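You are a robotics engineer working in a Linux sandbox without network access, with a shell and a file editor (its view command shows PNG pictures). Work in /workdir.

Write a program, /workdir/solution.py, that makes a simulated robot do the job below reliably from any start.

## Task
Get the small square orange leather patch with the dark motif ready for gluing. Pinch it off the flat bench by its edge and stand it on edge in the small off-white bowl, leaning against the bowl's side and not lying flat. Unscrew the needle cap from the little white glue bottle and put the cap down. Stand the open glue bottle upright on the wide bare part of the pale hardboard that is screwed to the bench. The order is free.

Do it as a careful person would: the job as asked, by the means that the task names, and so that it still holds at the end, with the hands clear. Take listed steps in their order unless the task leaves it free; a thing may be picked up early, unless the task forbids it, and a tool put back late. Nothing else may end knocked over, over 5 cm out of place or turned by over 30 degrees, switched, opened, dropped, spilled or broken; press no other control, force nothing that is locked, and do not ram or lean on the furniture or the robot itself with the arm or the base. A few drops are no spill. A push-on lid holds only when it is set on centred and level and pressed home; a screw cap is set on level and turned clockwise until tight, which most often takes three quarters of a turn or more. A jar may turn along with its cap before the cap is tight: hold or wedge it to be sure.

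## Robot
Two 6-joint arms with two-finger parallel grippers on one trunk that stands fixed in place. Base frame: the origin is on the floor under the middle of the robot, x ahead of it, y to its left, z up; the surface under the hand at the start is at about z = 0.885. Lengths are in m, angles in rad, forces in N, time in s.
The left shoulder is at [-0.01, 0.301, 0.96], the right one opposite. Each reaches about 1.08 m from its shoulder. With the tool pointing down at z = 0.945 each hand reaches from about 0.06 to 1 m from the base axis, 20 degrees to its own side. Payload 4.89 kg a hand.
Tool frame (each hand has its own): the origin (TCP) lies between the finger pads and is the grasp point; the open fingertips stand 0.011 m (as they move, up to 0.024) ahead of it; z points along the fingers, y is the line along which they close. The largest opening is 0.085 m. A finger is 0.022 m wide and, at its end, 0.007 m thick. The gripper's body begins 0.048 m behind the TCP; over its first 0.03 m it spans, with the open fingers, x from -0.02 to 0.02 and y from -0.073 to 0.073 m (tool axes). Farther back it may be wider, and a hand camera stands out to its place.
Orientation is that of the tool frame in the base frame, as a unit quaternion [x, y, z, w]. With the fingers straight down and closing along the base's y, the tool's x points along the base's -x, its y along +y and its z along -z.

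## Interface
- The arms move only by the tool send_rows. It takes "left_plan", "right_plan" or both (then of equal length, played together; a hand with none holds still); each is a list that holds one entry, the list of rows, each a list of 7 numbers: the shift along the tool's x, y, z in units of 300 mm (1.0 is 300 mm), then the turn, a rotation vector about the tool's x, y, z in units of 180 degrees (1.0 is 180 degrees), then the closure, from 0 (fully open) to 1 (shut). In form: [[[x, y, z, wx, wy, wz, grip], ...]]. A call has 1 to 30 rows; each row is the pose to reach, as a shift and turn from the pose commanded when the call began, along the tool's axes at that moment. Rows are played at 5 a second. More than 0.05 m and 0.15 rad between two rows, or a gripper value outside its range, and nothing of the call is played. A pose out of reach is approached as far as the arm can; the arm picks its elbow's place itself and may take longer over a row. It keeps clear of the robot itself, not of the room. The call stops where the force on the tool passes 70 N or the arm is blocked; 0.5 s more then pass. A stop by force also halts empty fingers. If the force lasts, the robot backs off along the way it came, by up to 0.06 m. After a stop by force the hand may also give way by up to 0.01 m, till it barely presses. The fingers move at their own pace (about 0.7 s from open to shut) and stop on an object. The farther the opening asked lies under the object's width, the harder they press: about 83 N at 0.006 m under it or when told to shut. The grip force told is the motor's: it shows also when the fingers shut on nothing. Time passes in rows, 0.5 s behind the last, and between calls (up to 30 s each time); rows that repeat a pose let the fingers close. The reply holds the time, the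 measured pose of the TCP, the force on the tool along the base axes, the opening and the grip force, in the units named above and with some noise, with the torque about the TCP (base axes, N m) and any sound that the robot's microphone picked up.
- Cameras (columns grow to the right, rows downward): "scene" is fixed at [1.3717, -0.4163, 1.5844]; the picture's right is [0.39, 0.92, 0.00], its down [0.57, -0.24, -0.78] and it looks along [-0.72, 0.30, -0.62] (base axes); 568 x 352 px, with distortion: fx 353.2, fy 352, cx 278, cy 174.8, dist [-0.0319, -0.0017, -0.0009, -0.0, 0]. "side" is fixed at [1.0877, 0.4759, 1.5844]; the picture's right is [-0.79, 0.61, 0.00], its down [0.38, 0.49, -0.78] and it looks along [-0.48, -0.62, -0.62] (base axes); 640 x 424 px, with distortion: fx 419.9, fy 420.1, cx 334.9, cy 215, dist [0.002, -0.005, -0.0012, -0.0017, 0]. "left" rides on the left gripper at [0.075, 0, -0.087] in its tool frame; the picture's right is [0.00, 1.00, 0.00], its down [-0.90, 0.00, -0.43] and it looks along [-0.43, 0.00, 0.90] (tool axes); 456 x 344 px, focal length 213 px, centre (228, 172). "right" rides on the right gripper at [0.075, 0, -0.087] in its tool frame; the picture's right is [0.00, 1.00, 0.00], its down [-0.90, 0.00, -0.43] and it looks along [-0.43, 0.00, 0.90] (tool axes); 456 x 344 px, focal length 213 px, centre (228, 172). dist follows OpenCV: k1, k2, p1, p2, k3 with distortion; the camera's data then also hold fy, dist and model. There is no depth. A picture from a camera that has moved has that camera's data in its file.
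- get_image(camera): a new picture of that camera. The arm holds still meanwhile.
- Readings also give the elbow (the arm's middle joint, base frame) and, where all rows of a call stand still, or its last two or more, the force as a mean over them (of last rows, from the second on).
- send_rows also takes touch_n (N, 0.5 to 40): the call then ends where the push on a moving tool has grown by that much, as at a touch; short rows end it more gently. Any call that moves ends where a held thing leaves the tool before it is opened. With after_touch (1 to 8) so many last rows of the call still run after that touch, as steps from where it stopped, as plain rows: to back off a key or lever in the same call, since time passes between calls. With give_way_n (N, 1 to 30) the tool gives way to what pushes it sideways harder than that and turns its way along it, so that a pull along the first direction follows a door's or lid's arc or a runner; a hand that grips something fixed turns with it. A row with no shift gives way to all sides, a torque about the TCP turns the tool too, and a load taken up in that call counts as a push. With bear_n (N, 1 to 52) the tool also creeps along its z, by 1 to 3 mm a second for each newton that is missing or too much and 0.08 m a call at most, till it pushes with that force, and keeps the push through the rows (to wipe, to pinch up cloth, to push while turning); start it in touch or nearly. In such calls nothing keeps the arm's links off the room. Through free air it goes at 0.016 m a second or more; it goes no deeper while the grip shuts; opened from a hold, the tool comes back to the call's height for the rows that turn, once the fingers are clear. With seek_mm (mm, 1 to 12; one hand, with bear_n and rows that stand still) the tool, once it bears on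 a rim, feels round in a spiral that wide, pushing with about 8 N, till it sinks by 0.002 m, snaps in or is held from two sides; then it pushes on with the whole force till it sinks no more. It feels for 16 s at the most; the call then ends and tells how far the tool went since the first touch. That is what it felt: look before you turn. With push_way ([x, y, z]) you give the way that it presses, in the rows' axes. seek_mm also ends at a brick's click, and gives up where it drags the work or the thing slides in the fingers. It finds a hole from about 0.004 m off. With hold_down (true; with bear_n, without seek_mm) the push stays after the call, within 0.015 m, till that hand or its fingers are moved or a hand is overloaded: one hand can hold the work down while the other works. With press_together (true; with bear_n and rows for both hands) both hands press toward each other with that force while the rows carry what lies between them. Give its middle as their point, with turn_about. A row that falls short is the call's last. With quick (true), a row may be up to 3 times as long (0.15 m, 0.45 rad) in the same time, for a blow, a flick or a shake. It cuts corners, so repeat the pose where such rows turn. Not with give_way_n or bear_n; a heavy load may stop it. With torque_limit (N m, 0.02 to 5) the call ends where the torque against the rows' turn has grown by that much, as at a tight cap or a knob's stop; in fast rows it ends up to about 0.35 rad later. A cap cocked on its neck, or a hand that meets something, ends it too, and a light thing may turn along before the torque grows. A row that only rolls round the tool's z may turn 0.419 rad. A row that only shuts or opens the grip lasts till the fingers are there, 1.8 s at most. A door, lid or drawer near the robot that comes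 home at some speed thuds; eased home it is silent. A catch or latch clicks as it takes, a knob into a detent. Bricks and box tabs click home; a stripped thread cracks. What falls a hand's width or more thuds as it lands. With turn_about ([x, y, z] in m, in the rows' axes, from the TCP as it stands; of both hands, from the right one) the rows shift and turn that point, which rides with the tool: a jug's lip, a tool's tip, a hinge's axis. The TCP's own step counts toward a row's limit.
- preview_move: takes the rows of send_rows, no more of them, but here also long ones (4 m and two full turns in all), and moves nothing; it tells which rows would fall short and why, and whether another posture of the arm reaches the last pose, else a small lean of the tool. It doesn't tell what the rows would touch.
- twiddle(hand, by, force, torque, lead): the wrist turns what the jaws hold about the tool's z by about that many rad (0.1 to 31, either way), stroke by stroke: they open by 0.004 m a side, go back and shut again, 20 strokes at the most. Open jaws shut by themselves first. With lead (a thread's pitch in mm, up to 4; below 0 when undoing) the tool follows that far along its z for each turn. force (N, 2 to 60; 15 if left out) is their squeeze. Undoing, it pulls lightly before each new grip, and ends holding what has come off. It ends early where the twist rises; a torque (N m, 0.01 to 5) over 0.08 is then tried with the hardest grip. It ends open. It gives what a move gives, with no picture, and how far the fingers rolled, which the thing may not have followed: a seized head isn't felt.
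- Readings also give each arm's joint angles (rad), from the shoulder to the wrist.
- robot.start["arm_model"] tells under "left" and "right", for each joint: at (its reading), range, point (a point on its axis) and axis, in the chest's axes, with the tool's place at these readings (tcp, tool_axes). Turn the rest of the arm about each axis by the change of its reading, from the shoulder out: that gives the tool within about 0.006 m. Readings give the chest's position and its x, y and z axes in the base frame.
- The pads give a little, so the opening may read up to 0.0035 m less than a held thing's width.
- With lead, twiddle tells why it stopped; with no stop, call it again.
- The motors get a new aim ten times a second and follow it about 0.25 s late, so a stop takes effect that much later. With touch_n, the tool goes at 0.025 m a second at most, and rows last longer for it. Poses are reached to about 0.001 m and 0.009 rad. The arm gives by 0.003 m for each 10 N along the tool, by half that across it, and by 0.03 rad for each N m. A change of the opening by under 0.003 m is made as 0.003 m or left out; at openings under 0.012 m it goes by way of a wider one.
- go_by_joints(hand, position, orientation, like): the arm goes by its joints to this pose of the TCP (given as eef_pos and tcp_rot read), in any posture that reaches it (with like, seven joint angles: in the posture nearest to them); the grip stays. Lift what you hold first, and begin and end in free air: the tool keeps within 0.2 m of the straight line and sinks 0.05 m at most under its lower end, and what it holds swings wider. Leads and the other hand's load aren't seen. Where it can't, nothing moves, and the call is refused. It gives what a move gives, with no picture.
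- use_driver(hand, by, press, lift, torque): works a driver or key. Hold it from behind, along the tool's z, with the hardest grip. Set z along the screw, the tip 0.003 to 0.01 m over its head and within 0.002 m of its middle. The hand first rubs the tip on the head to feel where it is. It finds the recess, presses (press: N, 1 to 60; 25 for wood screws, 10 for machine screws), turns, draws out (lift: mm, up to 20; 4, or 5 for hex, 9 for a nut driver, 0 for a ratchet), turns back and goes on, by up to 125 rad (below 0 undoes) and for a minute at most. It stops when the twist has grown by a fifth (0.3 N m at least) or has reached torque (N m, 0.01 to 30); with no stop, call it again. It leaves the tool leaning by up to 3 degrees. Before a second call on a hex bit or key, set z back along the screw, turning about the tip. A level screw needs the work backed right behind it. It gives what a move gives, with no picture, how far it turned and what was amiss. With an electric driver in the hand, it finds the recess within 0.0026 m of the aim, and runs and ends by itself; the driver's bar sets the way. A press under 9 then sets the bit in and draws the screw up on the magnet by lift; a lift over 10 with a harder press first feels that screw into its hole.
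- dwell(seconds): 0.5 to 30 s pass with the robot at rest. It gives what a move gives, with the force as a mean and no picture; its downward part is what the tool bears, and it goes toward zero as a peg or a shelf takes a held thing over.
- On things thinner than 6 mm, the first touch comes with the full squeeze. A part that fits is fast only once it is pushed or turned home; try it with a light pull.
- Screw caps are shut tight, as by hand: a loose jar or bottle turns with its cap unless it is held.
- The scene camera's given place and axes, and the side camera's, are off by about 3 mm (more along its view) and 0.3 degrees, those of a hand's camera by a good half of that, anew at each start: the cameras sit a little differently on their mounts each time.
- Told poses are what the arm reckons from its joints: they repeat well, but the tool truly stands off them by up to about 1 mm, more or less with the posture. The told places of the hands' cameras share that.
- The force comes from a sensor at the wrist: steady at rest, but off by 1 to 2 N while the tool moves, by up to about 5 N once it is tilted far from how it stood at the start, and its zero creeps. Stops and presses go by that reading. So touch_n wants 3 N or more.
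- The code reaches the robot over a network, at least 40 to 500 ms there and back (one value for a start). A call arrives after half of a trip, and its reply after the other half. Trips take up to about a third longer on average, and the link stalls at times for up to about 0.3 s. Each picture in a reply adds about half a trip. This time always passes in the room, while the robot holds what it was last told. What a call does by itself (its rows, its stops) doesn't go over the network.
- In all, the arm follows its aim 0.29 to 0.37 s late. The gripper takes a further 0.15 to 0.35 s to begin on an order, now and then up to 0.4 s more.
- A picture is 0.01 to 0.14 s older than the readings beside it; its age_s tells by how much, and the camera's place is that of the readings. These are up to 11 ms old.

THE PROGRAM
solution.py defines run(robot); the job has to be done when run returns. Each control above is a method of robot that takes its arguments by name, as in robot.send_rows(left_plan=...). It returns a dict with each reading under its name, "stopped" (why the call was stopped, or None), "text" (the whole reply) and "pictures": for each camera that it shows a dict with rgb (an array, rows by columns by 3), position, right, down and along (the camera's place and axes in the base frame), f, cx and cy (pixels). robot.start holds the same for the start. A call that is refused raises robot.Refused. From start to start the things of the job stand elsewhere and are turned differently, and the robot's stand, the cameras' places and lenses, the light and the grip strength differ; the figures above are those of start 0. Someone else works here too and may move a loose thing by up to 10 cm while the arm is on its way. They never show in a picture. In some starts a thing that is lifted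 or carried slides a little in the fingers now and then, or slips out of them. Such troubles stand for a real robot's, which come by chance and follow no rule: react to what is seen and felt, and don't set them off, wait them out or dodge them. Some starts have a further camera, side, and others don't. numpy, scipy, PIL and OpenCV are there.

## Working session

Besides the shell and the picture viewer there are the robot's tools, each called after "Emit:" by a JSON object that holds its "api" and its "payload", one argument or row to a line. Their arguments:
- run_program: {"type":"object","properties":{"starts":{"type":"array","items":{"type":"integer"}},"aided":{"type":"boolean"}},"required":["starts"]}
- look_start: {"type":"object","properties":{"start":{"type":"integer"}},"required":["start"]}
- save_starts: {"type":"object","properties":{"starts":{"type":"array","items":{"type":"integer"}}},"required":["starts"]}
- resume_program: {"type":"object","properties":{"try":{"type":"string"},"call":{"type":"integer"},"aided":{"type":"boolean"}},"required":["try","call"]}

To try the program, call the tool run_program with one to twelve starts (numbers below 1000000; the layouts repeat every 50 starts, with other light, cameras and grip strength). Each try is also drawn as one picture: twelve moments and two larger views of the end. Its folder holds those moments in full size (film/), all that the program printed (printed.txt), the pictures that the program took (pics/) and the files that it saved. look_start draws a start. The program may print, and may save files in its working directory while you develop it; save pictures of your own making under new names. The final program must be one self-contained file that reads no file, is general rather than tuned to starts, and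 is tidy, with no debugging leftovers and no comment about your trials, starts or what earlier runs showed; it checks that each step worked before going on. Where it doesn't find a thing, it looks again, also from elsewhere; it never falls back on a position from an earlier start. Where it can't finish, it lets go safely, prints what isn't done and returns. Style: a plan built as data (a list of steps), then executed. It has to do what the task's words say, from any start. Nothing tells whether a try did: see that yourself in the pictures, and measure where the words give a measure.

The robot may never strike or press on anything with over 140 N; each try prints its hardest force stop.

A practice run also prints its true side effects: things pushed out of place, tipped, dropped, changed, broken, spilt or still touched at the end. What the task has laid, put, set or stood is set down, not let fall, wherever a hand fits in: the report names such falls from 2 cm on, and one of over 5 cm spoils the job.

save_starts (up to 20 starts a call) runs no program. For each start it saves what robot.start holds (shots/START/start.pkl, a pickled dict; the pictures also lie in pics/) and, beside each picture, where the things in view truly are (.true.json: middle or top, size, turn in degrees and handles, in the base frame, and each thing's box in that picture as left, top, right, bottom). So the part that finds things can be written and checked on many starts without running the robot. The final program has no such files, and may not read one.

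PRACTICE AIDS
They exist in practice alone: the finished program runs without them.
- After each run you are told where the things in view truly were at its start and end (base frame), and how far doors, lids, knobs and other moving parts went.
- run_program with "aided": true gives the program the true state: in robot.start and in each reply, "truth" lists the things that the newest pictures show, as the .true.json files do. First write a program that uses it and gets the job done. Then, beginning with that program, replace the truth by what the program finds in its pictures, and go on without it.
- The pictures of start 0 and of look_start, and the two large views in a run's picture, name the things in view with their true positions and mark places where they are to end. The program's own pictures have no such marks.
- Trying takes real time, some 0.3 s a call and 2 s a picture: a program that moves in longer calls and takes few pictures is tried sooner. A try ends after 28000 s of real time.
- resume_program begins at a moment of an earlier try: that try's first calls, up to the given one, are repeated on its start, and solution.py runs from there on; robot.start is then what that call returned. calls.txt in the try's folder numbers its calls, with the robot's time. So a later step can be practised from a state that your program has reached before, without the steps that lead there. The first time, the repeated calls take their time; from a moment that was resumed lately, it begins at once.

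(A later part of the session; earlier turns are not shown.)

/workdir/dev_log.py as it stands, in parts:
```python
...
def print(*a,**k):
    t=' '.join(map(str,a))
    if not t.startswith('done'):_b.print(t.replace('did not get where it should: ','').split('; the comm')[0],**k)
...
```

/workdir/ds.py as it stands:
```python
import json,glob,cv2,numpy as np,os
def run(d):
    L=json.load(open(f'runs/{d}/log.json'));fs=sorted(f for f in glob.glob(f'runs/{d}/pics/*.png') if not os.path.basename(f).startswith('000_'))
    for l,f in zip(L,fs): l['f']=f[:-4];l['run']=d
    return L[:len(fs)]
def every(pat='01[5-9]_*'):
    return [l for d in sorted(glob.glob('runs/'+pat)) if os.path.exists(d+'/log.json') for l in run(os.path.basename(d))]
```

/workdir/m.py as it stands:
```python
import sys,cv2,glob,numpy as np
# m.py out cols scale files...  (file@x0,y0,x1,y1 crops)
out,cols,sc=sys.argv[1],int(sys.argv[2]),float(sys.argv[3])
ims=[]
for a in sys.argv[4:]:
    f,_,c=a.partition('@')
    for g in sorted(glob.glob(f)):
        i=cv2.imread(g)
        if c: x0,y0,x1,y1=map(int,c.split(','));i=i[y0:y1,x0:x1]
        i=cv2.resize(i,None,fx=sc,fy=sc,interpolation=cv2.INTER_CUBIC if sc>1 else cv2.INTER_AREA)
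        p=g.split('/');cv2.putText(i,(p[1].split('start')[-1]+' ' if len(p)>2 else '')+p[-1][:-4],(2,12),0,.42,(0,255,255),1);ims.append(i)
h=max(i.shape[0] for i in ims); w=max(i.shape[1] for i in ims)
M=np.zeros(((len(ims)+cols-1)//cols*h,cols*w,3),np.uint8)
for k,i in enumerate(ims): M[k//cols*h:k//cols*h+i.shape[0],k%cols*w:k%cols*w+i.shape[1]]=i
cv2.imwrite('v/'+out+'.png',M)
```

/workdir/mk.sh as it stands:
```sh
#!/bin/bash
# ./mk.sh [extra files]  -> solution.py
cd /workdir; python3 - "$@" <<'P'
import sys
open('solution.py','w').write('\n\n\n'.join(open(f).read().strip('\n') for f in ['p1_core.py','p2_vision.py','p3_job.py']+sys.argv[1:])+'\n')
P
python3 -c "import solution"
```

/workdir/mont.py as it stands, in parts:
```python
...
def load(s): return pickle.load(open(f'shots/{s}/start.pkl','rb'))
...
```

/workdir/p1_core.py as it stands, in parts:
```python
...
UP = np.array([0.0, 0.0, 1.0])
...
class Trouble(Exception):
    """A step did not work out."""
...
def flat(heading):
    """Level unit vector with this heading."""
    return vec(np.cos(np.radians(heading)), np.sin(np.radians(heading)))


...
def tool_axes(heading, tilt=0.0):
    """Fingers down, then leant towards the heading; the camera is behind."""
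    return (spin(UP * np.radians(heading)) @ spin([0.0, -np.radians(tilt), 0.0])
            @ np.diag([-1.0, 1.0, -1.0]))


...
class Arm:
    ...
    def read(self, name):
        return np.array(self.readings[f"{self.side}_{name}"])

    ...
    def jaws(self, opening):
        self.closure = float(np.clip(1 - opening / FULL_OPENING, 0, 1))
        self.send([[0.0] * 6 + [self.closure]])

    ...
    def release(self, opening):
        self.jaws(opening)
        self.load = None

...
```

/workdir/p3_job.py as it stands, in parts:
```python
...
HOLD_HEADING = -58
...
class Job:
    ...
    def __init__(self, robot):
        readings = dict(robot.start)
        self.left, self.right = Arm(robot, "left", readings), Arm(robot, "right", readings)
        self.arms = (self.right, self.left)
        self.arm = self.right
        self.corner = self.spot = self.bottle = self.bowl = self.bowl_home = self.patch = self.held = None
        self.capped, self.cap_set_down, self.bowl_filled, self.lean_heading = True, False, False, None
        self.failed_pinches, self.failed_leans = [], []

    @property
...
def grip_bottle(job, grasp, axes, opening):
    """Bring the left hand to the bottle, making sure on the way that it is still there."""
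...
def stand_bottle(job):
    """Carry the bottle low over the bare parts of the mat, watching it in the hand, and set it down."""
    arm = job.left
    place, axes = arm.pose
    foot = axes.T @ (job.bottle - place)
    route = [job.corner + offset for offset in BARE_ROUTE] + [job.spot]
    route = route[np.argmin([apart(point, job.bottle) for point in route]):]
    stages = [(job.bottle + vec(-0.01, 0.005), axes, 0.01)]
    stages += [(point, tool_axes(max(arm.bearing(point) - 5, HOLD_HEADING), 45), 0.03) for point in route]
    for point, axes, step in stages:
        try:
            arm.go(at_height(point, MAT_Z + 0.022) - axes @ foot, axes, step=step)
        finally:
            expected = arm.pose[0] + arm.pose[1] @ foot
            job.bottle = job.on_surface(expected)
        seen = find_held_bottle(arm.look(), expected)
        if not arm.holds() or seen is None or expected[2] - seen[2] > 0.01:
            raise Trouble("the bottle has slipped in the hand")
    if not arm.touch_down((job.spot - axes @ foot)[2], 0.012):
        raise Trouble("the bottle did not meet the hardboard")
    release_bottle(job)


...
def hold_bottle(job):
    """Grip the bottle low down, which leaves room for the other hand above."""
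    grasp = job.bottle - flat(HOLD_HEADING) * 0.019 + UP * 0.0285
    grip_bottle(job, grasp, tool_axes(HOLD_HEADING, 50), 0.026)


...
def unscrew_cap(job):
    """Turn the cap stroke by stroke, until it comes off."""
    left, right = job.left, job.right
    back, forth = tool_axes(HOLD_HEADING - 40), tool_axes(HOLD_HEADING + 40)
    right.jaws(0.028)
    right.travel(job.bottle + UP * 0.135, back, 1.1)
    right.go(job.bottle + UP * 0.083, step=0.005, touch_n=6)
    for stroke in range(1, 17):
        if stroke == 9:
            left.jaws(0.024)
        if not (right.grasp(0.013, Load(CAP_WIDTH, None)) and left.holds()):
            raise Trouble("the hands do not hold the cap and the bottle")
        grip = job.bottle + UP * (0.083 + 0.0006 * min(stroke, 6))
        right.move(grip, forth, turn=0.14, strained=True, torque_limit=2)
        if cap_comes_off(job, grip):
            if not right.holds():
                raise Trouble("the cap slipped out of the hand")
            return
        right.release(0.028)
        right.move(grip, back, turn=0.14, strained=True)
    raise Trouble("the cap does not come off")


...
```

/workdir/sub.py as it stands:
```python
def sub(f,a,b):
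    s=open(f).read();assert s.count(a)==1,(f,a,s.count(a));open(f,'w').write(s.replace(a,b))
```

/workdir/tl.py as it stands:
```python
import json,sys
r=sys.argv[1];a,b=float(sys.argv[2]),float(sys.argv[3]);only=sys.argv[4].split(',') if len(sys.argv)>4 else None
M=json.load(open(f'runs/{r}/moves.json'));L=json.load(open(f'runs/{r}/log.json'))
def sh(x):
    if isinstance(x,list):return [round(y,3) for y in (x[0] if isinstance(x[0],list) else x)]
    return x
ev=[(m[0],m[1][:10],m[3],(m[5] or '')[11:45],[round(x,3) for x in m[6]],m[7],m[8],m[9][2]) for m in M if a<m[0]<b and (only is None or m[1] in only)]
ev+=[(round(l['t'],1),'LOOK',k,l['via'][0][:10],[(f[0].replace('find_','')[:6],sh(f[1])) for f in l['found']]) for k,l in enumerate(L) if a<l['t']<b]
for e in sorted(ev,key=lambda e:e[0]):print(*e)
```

```bash
cd /workdir && python3 tl.py 044_start117 70 260 | cut -c1-150 | grep -v 'lookouts\|locate_bot l'; cat runs/044_start117/printed.txt
```

```text
72.2 stand_bott l  [0.699, 0.162, 0.959] 0.0291 19.3 0.8
72.2 LOOK 11 stand_bott [('held_b', [0.708, 0.157, 0.91])]
75.7 stand_bott l  [0.571, 0.164, 0.958] 0.0288 16.8 1.1
75.7 LOOK 12 stand_bott [('held_b', [0.576, 0.159, 0.909])]
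79.8 stand_bott l  [0.57, -0.051, 0.958] 0.0288 16.8 0.9
79.8 LOOK 13 stand_bott [('held_b', [0.576, -0.058, 0.907])]
83.8 stand_bott l  [0.572, -0.26, 0.959] 0.0288 16.5 0.8
83.8 LOOK 14 stand_bott [('held_b', [0.575, -0.267, 0.909])]
87.1 stand_bott l  [0.632, -0.333, 0.959] 0.0288 16.9 0.7
87.1 LOOK 15 stand_bott [('held_b', None)]
91.6 let_go l row 15 (left hand): the force on t [0.632, -0.334, 0.938] 0.0288 16.8 2.1
93.2 let_go l  [0.632, -0.334, 0.938] 0.0423 0.1 1.5
96.3 let_go l  [0.61, -0.297, 0.98] 0.0423 0.0 0.9
98.0 use l  [0.61, -0.297, 1.04] 0.0423 0.1 0.6
103.9 use l  [0.399, 0.461, 1.194] 0.0423 0.2 0.4
105.1 use l  [0.399, 0.461, 1.194] 0.0423 0.0 0.3
108.6 bottle_is_ r  [0.637, -0.341, 1.048] 0.0504 0.1 0.2
108.6 LOOK 16 bottle_is_ []
112.3 bottle_is_ r  [0.637, -0.341, 1.048] 0.0504 0.0 0.4
115.6 bottle_is_ r  [0.637, -0.342, 1.048] 0.0504 0.0 0.2
115.6 LOOK 17 bottle_is_ []
119.4 bottle_is_ r  [0.637, -0.342, 1.048] 0.0504 0.1 0.0
122.7 bottle_is_ r  [0.637, -0.34, 1.048] 0.0504 0.0 0.2
122.7 LOOK 18 bottle_is_ [('bottle', [0.637, -0.343, 0.888]), ('bottle', [0.636, -0.345, 0.888]), ('bottle', [0.636, -0.34, 0.888]), ('bottle', [0.641
127.3 use r  [0.519, -0.4, 1.124] 0.0504 0.0 -0.1
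131.4 use r  [0.4, -0.459, 1.2] 0.0504 0.1 -0.3
133.3 grip_bottl l  [0.399, 0.461, 1.194] 0.0465 0.1 0.2
139.2 grip_bottl l  [0.588, -0.262, 1.041] 0.0465 0.1 1.5
140.9 grip_bottl l  [0.587, -0.262, 0.981] 0.0465 0.1 2.0
142.5 grip_bottl l  [0.603, -0.288, 0.955] 0.0465 0.0 1.7
142.5 LOOK 19 grip_bottl [('bottle', [0.635, -0.339, 0.888])]
145.9 grip_bottl l  [0.613, -0.305, 0.939] 0.0465 0.0 1.6
145.9 LOOK 20 grip_bottl [('bottle', [0.636, -0.342, 0.888])]
149.8 grip_bottl l  [0.628, -0.327, 0.917] 0.0465 0.1 1.5
149.8 LOOK 21 grip_bottl [('bottle', [0.637, -0.343, 0.888])]
152.2 grip_bottl l  [0.628, -0.327, 0.917] 0.0288 15.7 1.7
153.8 grip_bottl l  [0.628, -0.327, 0.917] 0.0288 15.1 1.9
155.5 unscrew_ca r  [0.4, -0.459, 1.2] 0.0285 0.1 -0.4
158.8 unscrew_ca r  [0.519, -0.401, 1.151] 0.0285 0.0 0.2
162.3 unscrew_ca r  [0.637, -0.345, 1.1] 0.0285 0.0 0.2
163.9 unscrew_ca r  [0.638, -0.343, 1.023] 0.0285 0.1 0.1
168.0 unscrew_ca r  [0.638, -0.344, 0.971] 0.0285 0.1 0.3
169.7 unscrew_ca r  [0.638, -0.344, 0.971] 0.0183 39.8 0.3
171.4 unscrew_ca r  [0.638, -0.344, 0.971] 0.0183 39.8 0.3
175.4 unscrew_ca r  [0.638, -0.346, 0.972] 0.0183 40.0 1.6
177.3 cap_comes_ r  [0.638, -0.346, 0.975] 0.0183 40.5 -3.3
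178.8 cap_comes_ r  [0.637, -0.346, 0.973] 0.0183 40.6 3.1
181.5 unscrew_ca r row 1 (left hand): the held thing  [0.637, -0.348, 0.972] 0.0285 0.1 0.0
185.3 unscrew_ca r  [0.637, -0.347, 0.973] 0.0285 0.0 0.3
187.1 unscrew_ca r  [0.637, -0.347, 0.973] 0.0135 0.0 0.1
188.8 unscrew_ca r  [0.637, -0.347, 0.973] 0.0135 0.0 0.1
190.5 let_go r  [0.637, -0.347, 0.973] 0.0303 0.0 0.5
193.6 let_go r  [0.637, -0.346, 1.032] 0.0303 0.1 -0.2
195.8 let_go l row 7 (left hand): the force on th [0.627, -0.327, 0.911] 0.0273 0.1 2.2
197.5 let_go l  [0.627, -0.327, 0.912] 0.0423 0.0 1.7
200.5 let_go l  [0.603, -0.289, 0.951] 0.0423 0.1 1.0
203.1 use l  [0.603, -0.289, 1.04] 0.0423 0.0 1.0
209.0 use l  [0.401, 0.46, 1.2] 0.0423 0.1 0.3
210.4 bottle_is_ r  [0.637, -0.346, 1.045] 0.0303 0.0 -0.3
214.1 bottle_is_ r  [0.637, -0.344, 1.046] 0.0303 0.0 0.0
217.9 bottle_is_ r  [0.637, -0.34, 1.048] 0.0303 0.1 0.0
217.9 LOOK 22 bottle_is_ []
221.7 bottle_is_ r  [0.637, -0.341, 1.048] 0.0303 0.0 0.2
225.0 bottle_is_ r  [0.637, -0.341, 1.048] 0.0303 0.1 0.2
225.0 LOOK 23 bottle_is_ []
228.6 bottle_is_ r  [0.637, -0.341, 1.049] 0.0303 0.1 -0.1
231.9 bottle_is_ r  [0.637, -0.341, 1.048] 0.0303 0.0 0.1
231.9 LOOK 24 bottle_is_ [('bottle', [0.647, -0.359, 0.888]), ('bottle', [0.646, -0.36, 0.888]), ('bottle', [0.645, -0.354, 0.888]), ('bottle', [0.651
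236.6 use r  [0.518, -0.4, 1.124] 0.0303 0.1 0.1
240.6 use r  [0.401, -0.46, 1.2] 0.0303 0.1 -0.1
242.6 grip_bottl l  [0.401, 0.46, 1.2] 0.0465 0.0 0.6
248.5 grip_bottl l  [0.596, -0.277, 1.039] 0.0465 0.1 1.7
250.2 grip_bottl l  [0.597, -0.278, 0.981] 0.0465 0.1 2.1
251.7 grip_bottl l  [0.613, -0.303, 0.955] 0.0465 0.0 2.0
251.7 LOOK 25 grip_bottl [('bottle', [0.644, -0.353, 0.888])]
255.0 grip_bottl l  [0.623, -0.321, 0.938] 0.0465 0.1 1.8
255.0 LOOK 26 grip_bottl [('bottle', [0.645, -0.355, 0.888])]
258.9 grip_bottl l  [0.637, -0.342, 0.916] 0.0465 0.1 1.6
258.9 LOOK 27 grip_bottl [('bottle', [0.648, -0.359, 0.888])]
stand_bottle: the bottle has slipped in the hand
unscrew_cap: the hands do not hold the cap and the bottle
lean 75  lean 75  
```

```bash
cd /workdir && python3 -c "
from ds import every
L=every('044_start117');print(' '.join(L[k]['f']+'.png' for k in (14,15,21,22,25,27)))" > /tmp/f; python3 m.py a 3 1 $(cat /tmp/f); python3 - <<'E'
import json
M=json.load(open('/workdir/runs/044_start117/moves.json'))
for m in M:
    if 177<m[0]<197: print(m)
E
grep -n "held thing" runs/04*/calls.txt | head; grep -l "left hand): the held" runs/0[34]*/moves.json
```

```text
[177.3, 'cap_comes_off', 880, 'r', 4, None, [0.6377, -0.3462, 0.9749], 0.0183, 40.5, [0.9, -7.6, -3.3]]
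[178.8, 'cap_comes_off', 882, 'r', 2, None, [0.6373, -0.346, 0.9725], 0.0183, 40.6, [-0.2, -8.2, 3.1]]
[181.5, 'unscrew_cap', 909, 'r', 1, 'stopped in row 1 (left hand): the held thing left the tool; the commanded pose is now the measured one', [0.6368, -0.3476, 0.9724], 0.0285, 0.1, [0.0, 0.1, 0.0]]
[185.3, 'unscrew_cap', 910, 'r', 14, None, [0.6367, -0.3475, 0.9725], 0.0285, 0.0, [-0.5, -0.2, 0.3]]
[187.1, 'unscrew_cap', 901, 'r', 1, None, [0.6367, -0.3475, 0.9725], 0.0135, 0.0, [-0.3, -0.3, 0.1]]
[188.8, 'unscrew_cap', 901, 'r', 3, None, [0.6366, -0.3475, 0.9725], 0.0135, 0.0, [-0.3, -0.2, 0.1]]
[190.5, 'let_go', 298, 'r', 1, None, [0.6367, -0.3475, 0.9725], 0.0303, 0.0, [-0.1, -0.4, 0.5]]
[193.6, 'let_go', 301, 'r', 10, None, [0.6368, -0.3457, 1.0322], 0.0303, 0.1, [-0.5, 0.3, -0.2]]
[195.8, 'let_go', 296, 'l', 14, "stopped in row 7 (left hand): the force on the tool changed by as much as was asked; the commanded pose now lies on the row's line, as far along as the tool got", [0.6274, -0.3272, 0.9115], 0.0273, 0.1, [-1.2, -0.1, 2.2]]
runs/037_start21/moves.json
runs/039_start52/moves.json
runs/039_start75/moves.json
runs/040_start2/moves.json
runs/040_start5/moves.json
runs/044_start117/moves.json
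```

View /workdir/v/a.png

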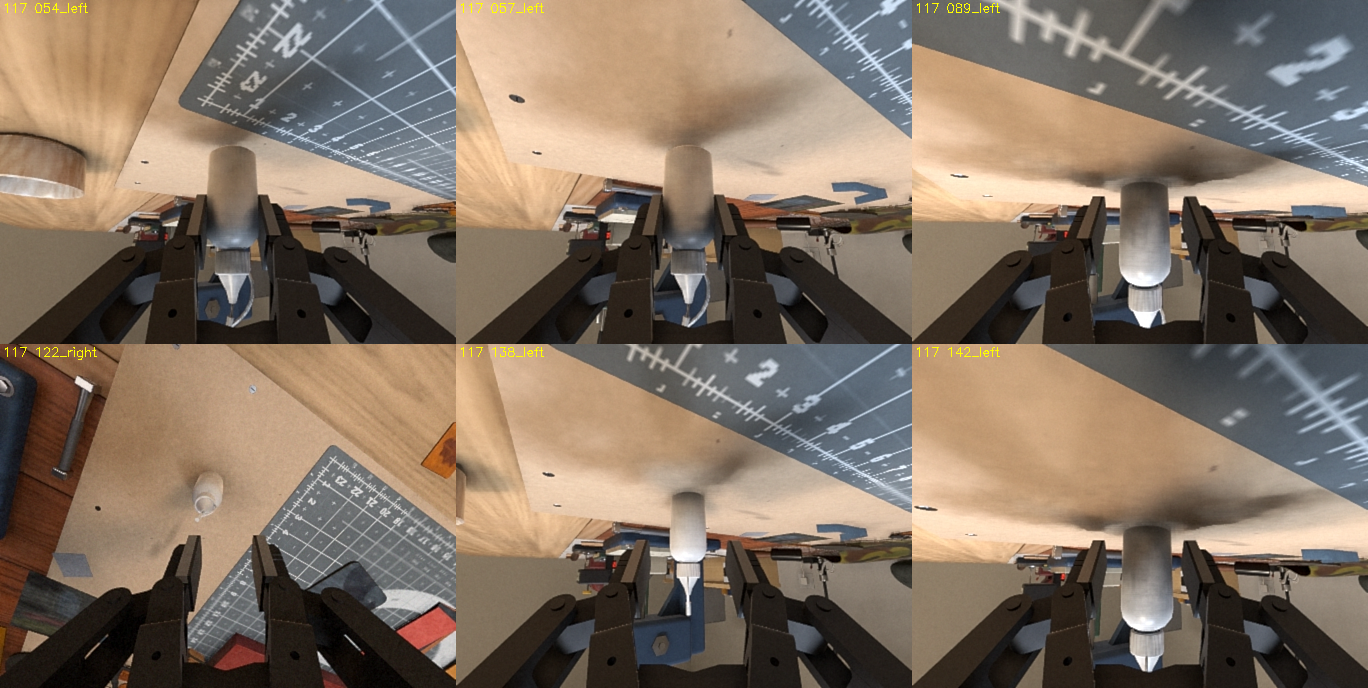

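```bash
cd /workdir && python3 - <<'E'
import json,glob,numpy as np
for d in sorted(glob.glob('runs/0[34]*_start*')):
    try:M=json.load(open(d+'/moves.json'))
    except:continue
    for m in M:
        if m[5] and 'the held thing' in m[5] and int(d[5:8])>=37: print(d[5:],m[0],m[1],m[3],m[5][11:32],m[7],m[8])
print()
for d in sorted(glob.glob('runs/0[34]*_start*')):
    try:M=json.load(open(d+'/moves.json'))
    except:continue
    if int(d[5:8]) not in (37,39,44):continue
    g=[m for m in M if m[1]=='grip_bottle' and m[4]==3 and m[7]<.034]
    c=[m for m in M if m[1]=='cap_comes_off' or (m[1]=='unscrew_cap' and m[4] in(2,4) )]
    way=np.array([np.cos(np.radians(-58)),np.sin(np.radians(-58))])
    print(d[5:],g[-1][7],g[-1][8],' '.join('%.0f'%(np.array(m[9][:2])@way) for m in c))
E
```

```text
037_start18 289.3 pinch_patch r row 3 (right hand): t 0.042 5.5
037_start21 70.8 let_go l row 1 (left hand): th 0.0269 2.4
037_start31 281.4 pinch_patch r row 1 (right hand): t 0.042 7.9
039_start52 347.9 pinch_patch l row 1 (left hand): th 0.0414 2.9
039_start66 293.8 lower_into_bowl r row 6 (right hand): t 0.0396 0.1
039_start66 370.5 pinch_patch r row 1 (right hand): t 0.0421 8.7
039_start75 354.6 pinch_patch l row 3 (left hand): th 0.042 16.3
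040_start14 157.4 pinch_patch r row 3 (right hand): t 0.0416 7.3
040_start2 66.7 pinch_patch l row 1 (left hand): th 0.0416 4.1
040_start20 59.1 pinch_patch r row 1 (right hand): t 0.0416 2.6
040_start23 59.9 pinch_patch r row 1 (right hand): t 0.042 7.1
040_start27 51.8 pinch_patch r row 1 (right hand): t 0.0416 1.7
040_start5 49.6 pinch_patch r row 1 (right hand): t 0.042 8.6
040_start5 268.9 pinch_patch l row 1 (left hand): th 0.042 6.0
040_start5 367.1 pinch_patch l row 2 (left hand): th 0.042 8.5
040_start5 368.8 pinch_patch l row 7 (left hand): th 0.0404 0.1
040_start7 63.1 pinch_patch r row 3 (right hand): t 0.042 7.1
043_start18 259.2 pinch_patch r row 3 (right hand): t 0.042 4.2
043_start18 261.2 pinch_patch r row 8 (right hand): t 0.0505 0.0
043_start18 305.6 pinch_patch r row 1 (right hand): t 0.042 9.0
043_start37 286.4 pinch_patch r row 2 (right hand): t 0.0416 50.0
043_start37 287.5 pinch_patch r row 2 (right hand): t 0.0407 0.1
043_start37 336.4 pinch_patch r row 1 (right hand): t 0.0491 2.9
044_start115 315.4 pinch_patch r row 3 (right hand): t 0.0415 3.3
044_start117 181.5 unscrew_cap r row 1 (left hand): th 0.0285 0.1

037_start18 0.0293 18.9 -0 -1 -0 -1 -1 -1 -1 -1 -1
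037_start21 0.03 34.4 2 2 0 2 -0 1 1 0 -1
037_start23 0.0296 18.9 -1 -2 -1 -2 -0 -1 -0 -2 0
037_start26 0.0293 16.8 2 2 0 0 1 1 1 -0 0
037_start27 0.0296 25.3 -0 1 -0 0 0 -0 0 0 0
037_start28 0.0291 14.6 -0 -0 -0 0 -0 -0 1 2 0
037_start31 0.0288 19.4 -3 -3 -0 -0 -0 -1 0 -0 0
037_start32 0.0291 25.3 0 -1 -0 -1 0 0 0 0 -0 0 -0
037_start33 0.029 14.7 -0 -0 -1 -0 -1 -1 -1 -0 -0
037_start36 0.0288 23.6 -0 -1 -1 -1 -1 -0 -0 -0 -0
037_start39 0.0291 20.8 -0 -0 0 -0 0 0 0 -0 0
037_start7 0.0293 20.0 -0 -0 -0 0 0 0 0 1 -0
039_start52 0.0293 26.8 -1 -1 -0 -0 0 -0 -1 -0 -0
039_start54 0.0292 18.6 -0 -0 -0 0 0 0 -0 0 0
039_start56 0.0293 25.9 -0 -0 0 0 1 1 0 0 0
039_start58 0.0288 14.6 -1 -1 0 1 -1 -0 -1 -0 0 -0
039_start60 0.0292 17.7 1 0 1 1 1 0 1 1 1
039_start62 0.0293 20.8 1 0 -0 -0 1 0 0 -0 -0
039_start64 0.0296 24.4 -2 -3 -1 -2 -1 -1 -1 -1 -1
039_start66 0.0288 23.6 -1 -0 -1 -0 -0 -0 -0 -0 -0
039_start69 0.0296 30.2 -0 -0 0 0 -0 -1 0 0 0
039_start72 0.03 29.3 0 0 0 0 1 0 0 -0 0
039_start74 0.0291 18.6 -0 -0 1 0 0 1 0 1 0
039_start75 0.0292 17.5 -0 -1 -0 0 -1 -3 -1 -1 -1
044_start100 0.0292 33.6 -1 -0 0 -0 -0 0 -0 -1 -0 -1
044_start101 0.0292 22.0 0 0 0 0 2 1 1 0 1 1
044_start103 0.0292 16.6 -0 -0 -0 1 1 0 0 0 -0 1
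044_start105 0.0293 16.8 -0 -1 -0 -0 0 0 0 -0 0 0
044_start109 0.0291 22.4 -0 -0 -1 -1 -1 -0 -2 -2 -0 -0
044_start111 0.0293 18.9 -1 -0 -0 0 -2 -1 -0 -0 0 1
044_start113 0.0296 24.7 -0 -1 -2 -2 0 -1 -0 -0 -0 0
044_start115 0.0293 13.1 1 1 -3 -3 -3 -3 -0 -0 -1 -1 -0 -0
044_start117 0.0291 17.3 7 7 -0 -2 -3 -4 -0 0 1 1 -0 0
044_start129 0.0293 18.4 0 1 0 1 0 0 0 0 -0 -0
044_start130 0.0288 17.2 -0 -1 -0 -2 -2 -1 -0 -0 0 -0
044_start134 0.029 19.4 1 1 1 1 1 1 0 0 0 -1
```

```bash
cd /workdir && python3 - <<'E'
import json,glob,numpy as np
way=np.array([np.cos(np.radians(-58)),np.sin(np.radians(-58))]);side=np.array([-way[1],way[0]])
A=[]
for d in sorted(glob.glob('runs/0[34]*_start*')):
    try:M=json.load(open(d+'/moves.json'))
    except:continue
    if int(d[5:8]) not in (37,39,44):continue
    for a,b in zip(M,M[1:]):
        if b[1]=='unscrew_cap' and b[3]=='r' and b[4]==1 and b[7]>.027 and a[7]<.021:
            f=np.array(a[9][:2]);A.append((round(f@way,1),round(f@side,1),d[5:]))
print(len(A));print(sorted(A)[-5:]);print(sorted(A,key=lambda a:-abs(a[1]))[:5])
E
python3 tl.py 044_start130 55 100 stand_bottle,let_go | cut -c1-140
```

```text
148
[(np.float64(1.6), np.float64(-1.1), '037_start21'), (np.float64(1.7), np.float64(0.4), '037_start26'), (np.float64(1.9), np.float64(-1.4), '037_start28'), (np.float64(2.3), np.float64(1.3), '037_start21'), (np.float64(6.8), np.float64(-4.5), '044_start117')]
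[(np.float64(6.8), np.float64(-4.5), '044_start117'), (np.float64(0.7), np.float64(3.6), '044_start129'), (np.float64(0.5), np.float64(3.5), '044_start129'), (np.float64(0.2), np.float64(3.5), '044_start129'), (np.float64(0.6), np.float64(-3.4), '044_start117')]
57.1 let_go l row 7 (left hand): the force on th [0.919, 0.149, 0.951] 0.0288 17.2 0.8
58.4 let_go l  [0.919, 0.149, 0.951] 0.0424 0.0 0.1
61.2 let_go l  [0.88, 0.166, 0.994] 0.0424 0.0 0.0
70.1 LOOK 10 bottle_is_ []
75.8 LOOK 11 bottle_is_ []
81.5 LOOK 12 bottle_is_ [('bottle', None)]
93.3 LOOK 13 locate_bot []
96.3 LOOK 14 locate_bot [('bottle', [0.928, 0.146, 0.89])]
```

```bash
cd /workdir && python3 tl.py 044_start130 45 58 | cut -c1-140; python3 - <<'E'
from sub import sub
sub('p3_job.py','''    """Grip the bottle low down, which leaves room for the other hand above."""
    grasp = job.bottle - flat(HOLD_HEADING) * 0.019 + UP * 0.0285
    grip_bottle(job, grasp, tool_axes(HOLD_HEADING, 50), 0.026)
''','''    """Grip the bottle low down, which leaves room for the other hand above,
    and just so firmly that it does not turn with its cap."""
    arm = job.left
    grip_bottle(job, job.bottle - flat(HOLD_HEADING) * 0.019 + UP * 0.0285, tool_axes(HOLD_HEADING, 50), 0.026)
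    for opening in (0.0254, 0.0248, 0.0242):
        if arm.read("gripper_force") < job.hold_force:
            arm.jaws(0.034)
            arm.grasp(opening, arm.load)
    job.hold_force += 5
''')
sub('p3_job.py','''    for stroke in range(1, 17):
        if stroke == 9:
            left.jaws(0.024)
''','''    for stroke in range(1, 13):
''')
sub('p3_job.py','''            return
        right.release(0.028)
''','''            return
        if right.read("contact_force") @ flat(HOLD_HEADING) > 4.5:
            left.release(0.046)
            raise Trouble("the bottle is working its way out of the left hand")
        right.release(0.028)
''')
sub('p3_job.py','''        self.failed_pinches, self.failed_leans = [], []
''','''        self.failed_pinches, self.failed_leans, self.hold_force = [], [], 20
''')
sub('p3_job.py','''raise Trouble("the bottle has slipped in the hand")''','''raise Trouble("the bottle is not seen in its place in the hand")''')
E
./mk.sh dev_log.py
```

```text
45.5 grip_bottl l  [0.905, 0.155, 0.962] 0.0464 0.1 0.2
45.5 LOOK 7 grip_bottl [('bottle', [0.934, 0.143, 0.89])]
48.7 grip_bottl l  [0.929, 0.144, 0.936] 0.0464 0.1 0.3
48.7 LOOK 8 grip_bottl [('bottle', [0.934, 0.143, 0.89])]
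50.9 grip_bottl l  [0.929, 0.144, 0.936] 0.0296 17.1 0.8
52.2 grip_bottl l  [0.929, 0.144, 0.936] 0.0296 18.2 0.7
54.9 stand_bott l  [0.919, 0.149, 0.958] 0.0288 17.5 -1.1
54.9 LOOK 9 stand_bott [('held_b', [0.926, 0.147, 0.896])]
57.1 let_go l row 7 (left hand): the force on th [0.919, 0.149, 0.951] 0.0288 17.2 0.8
```

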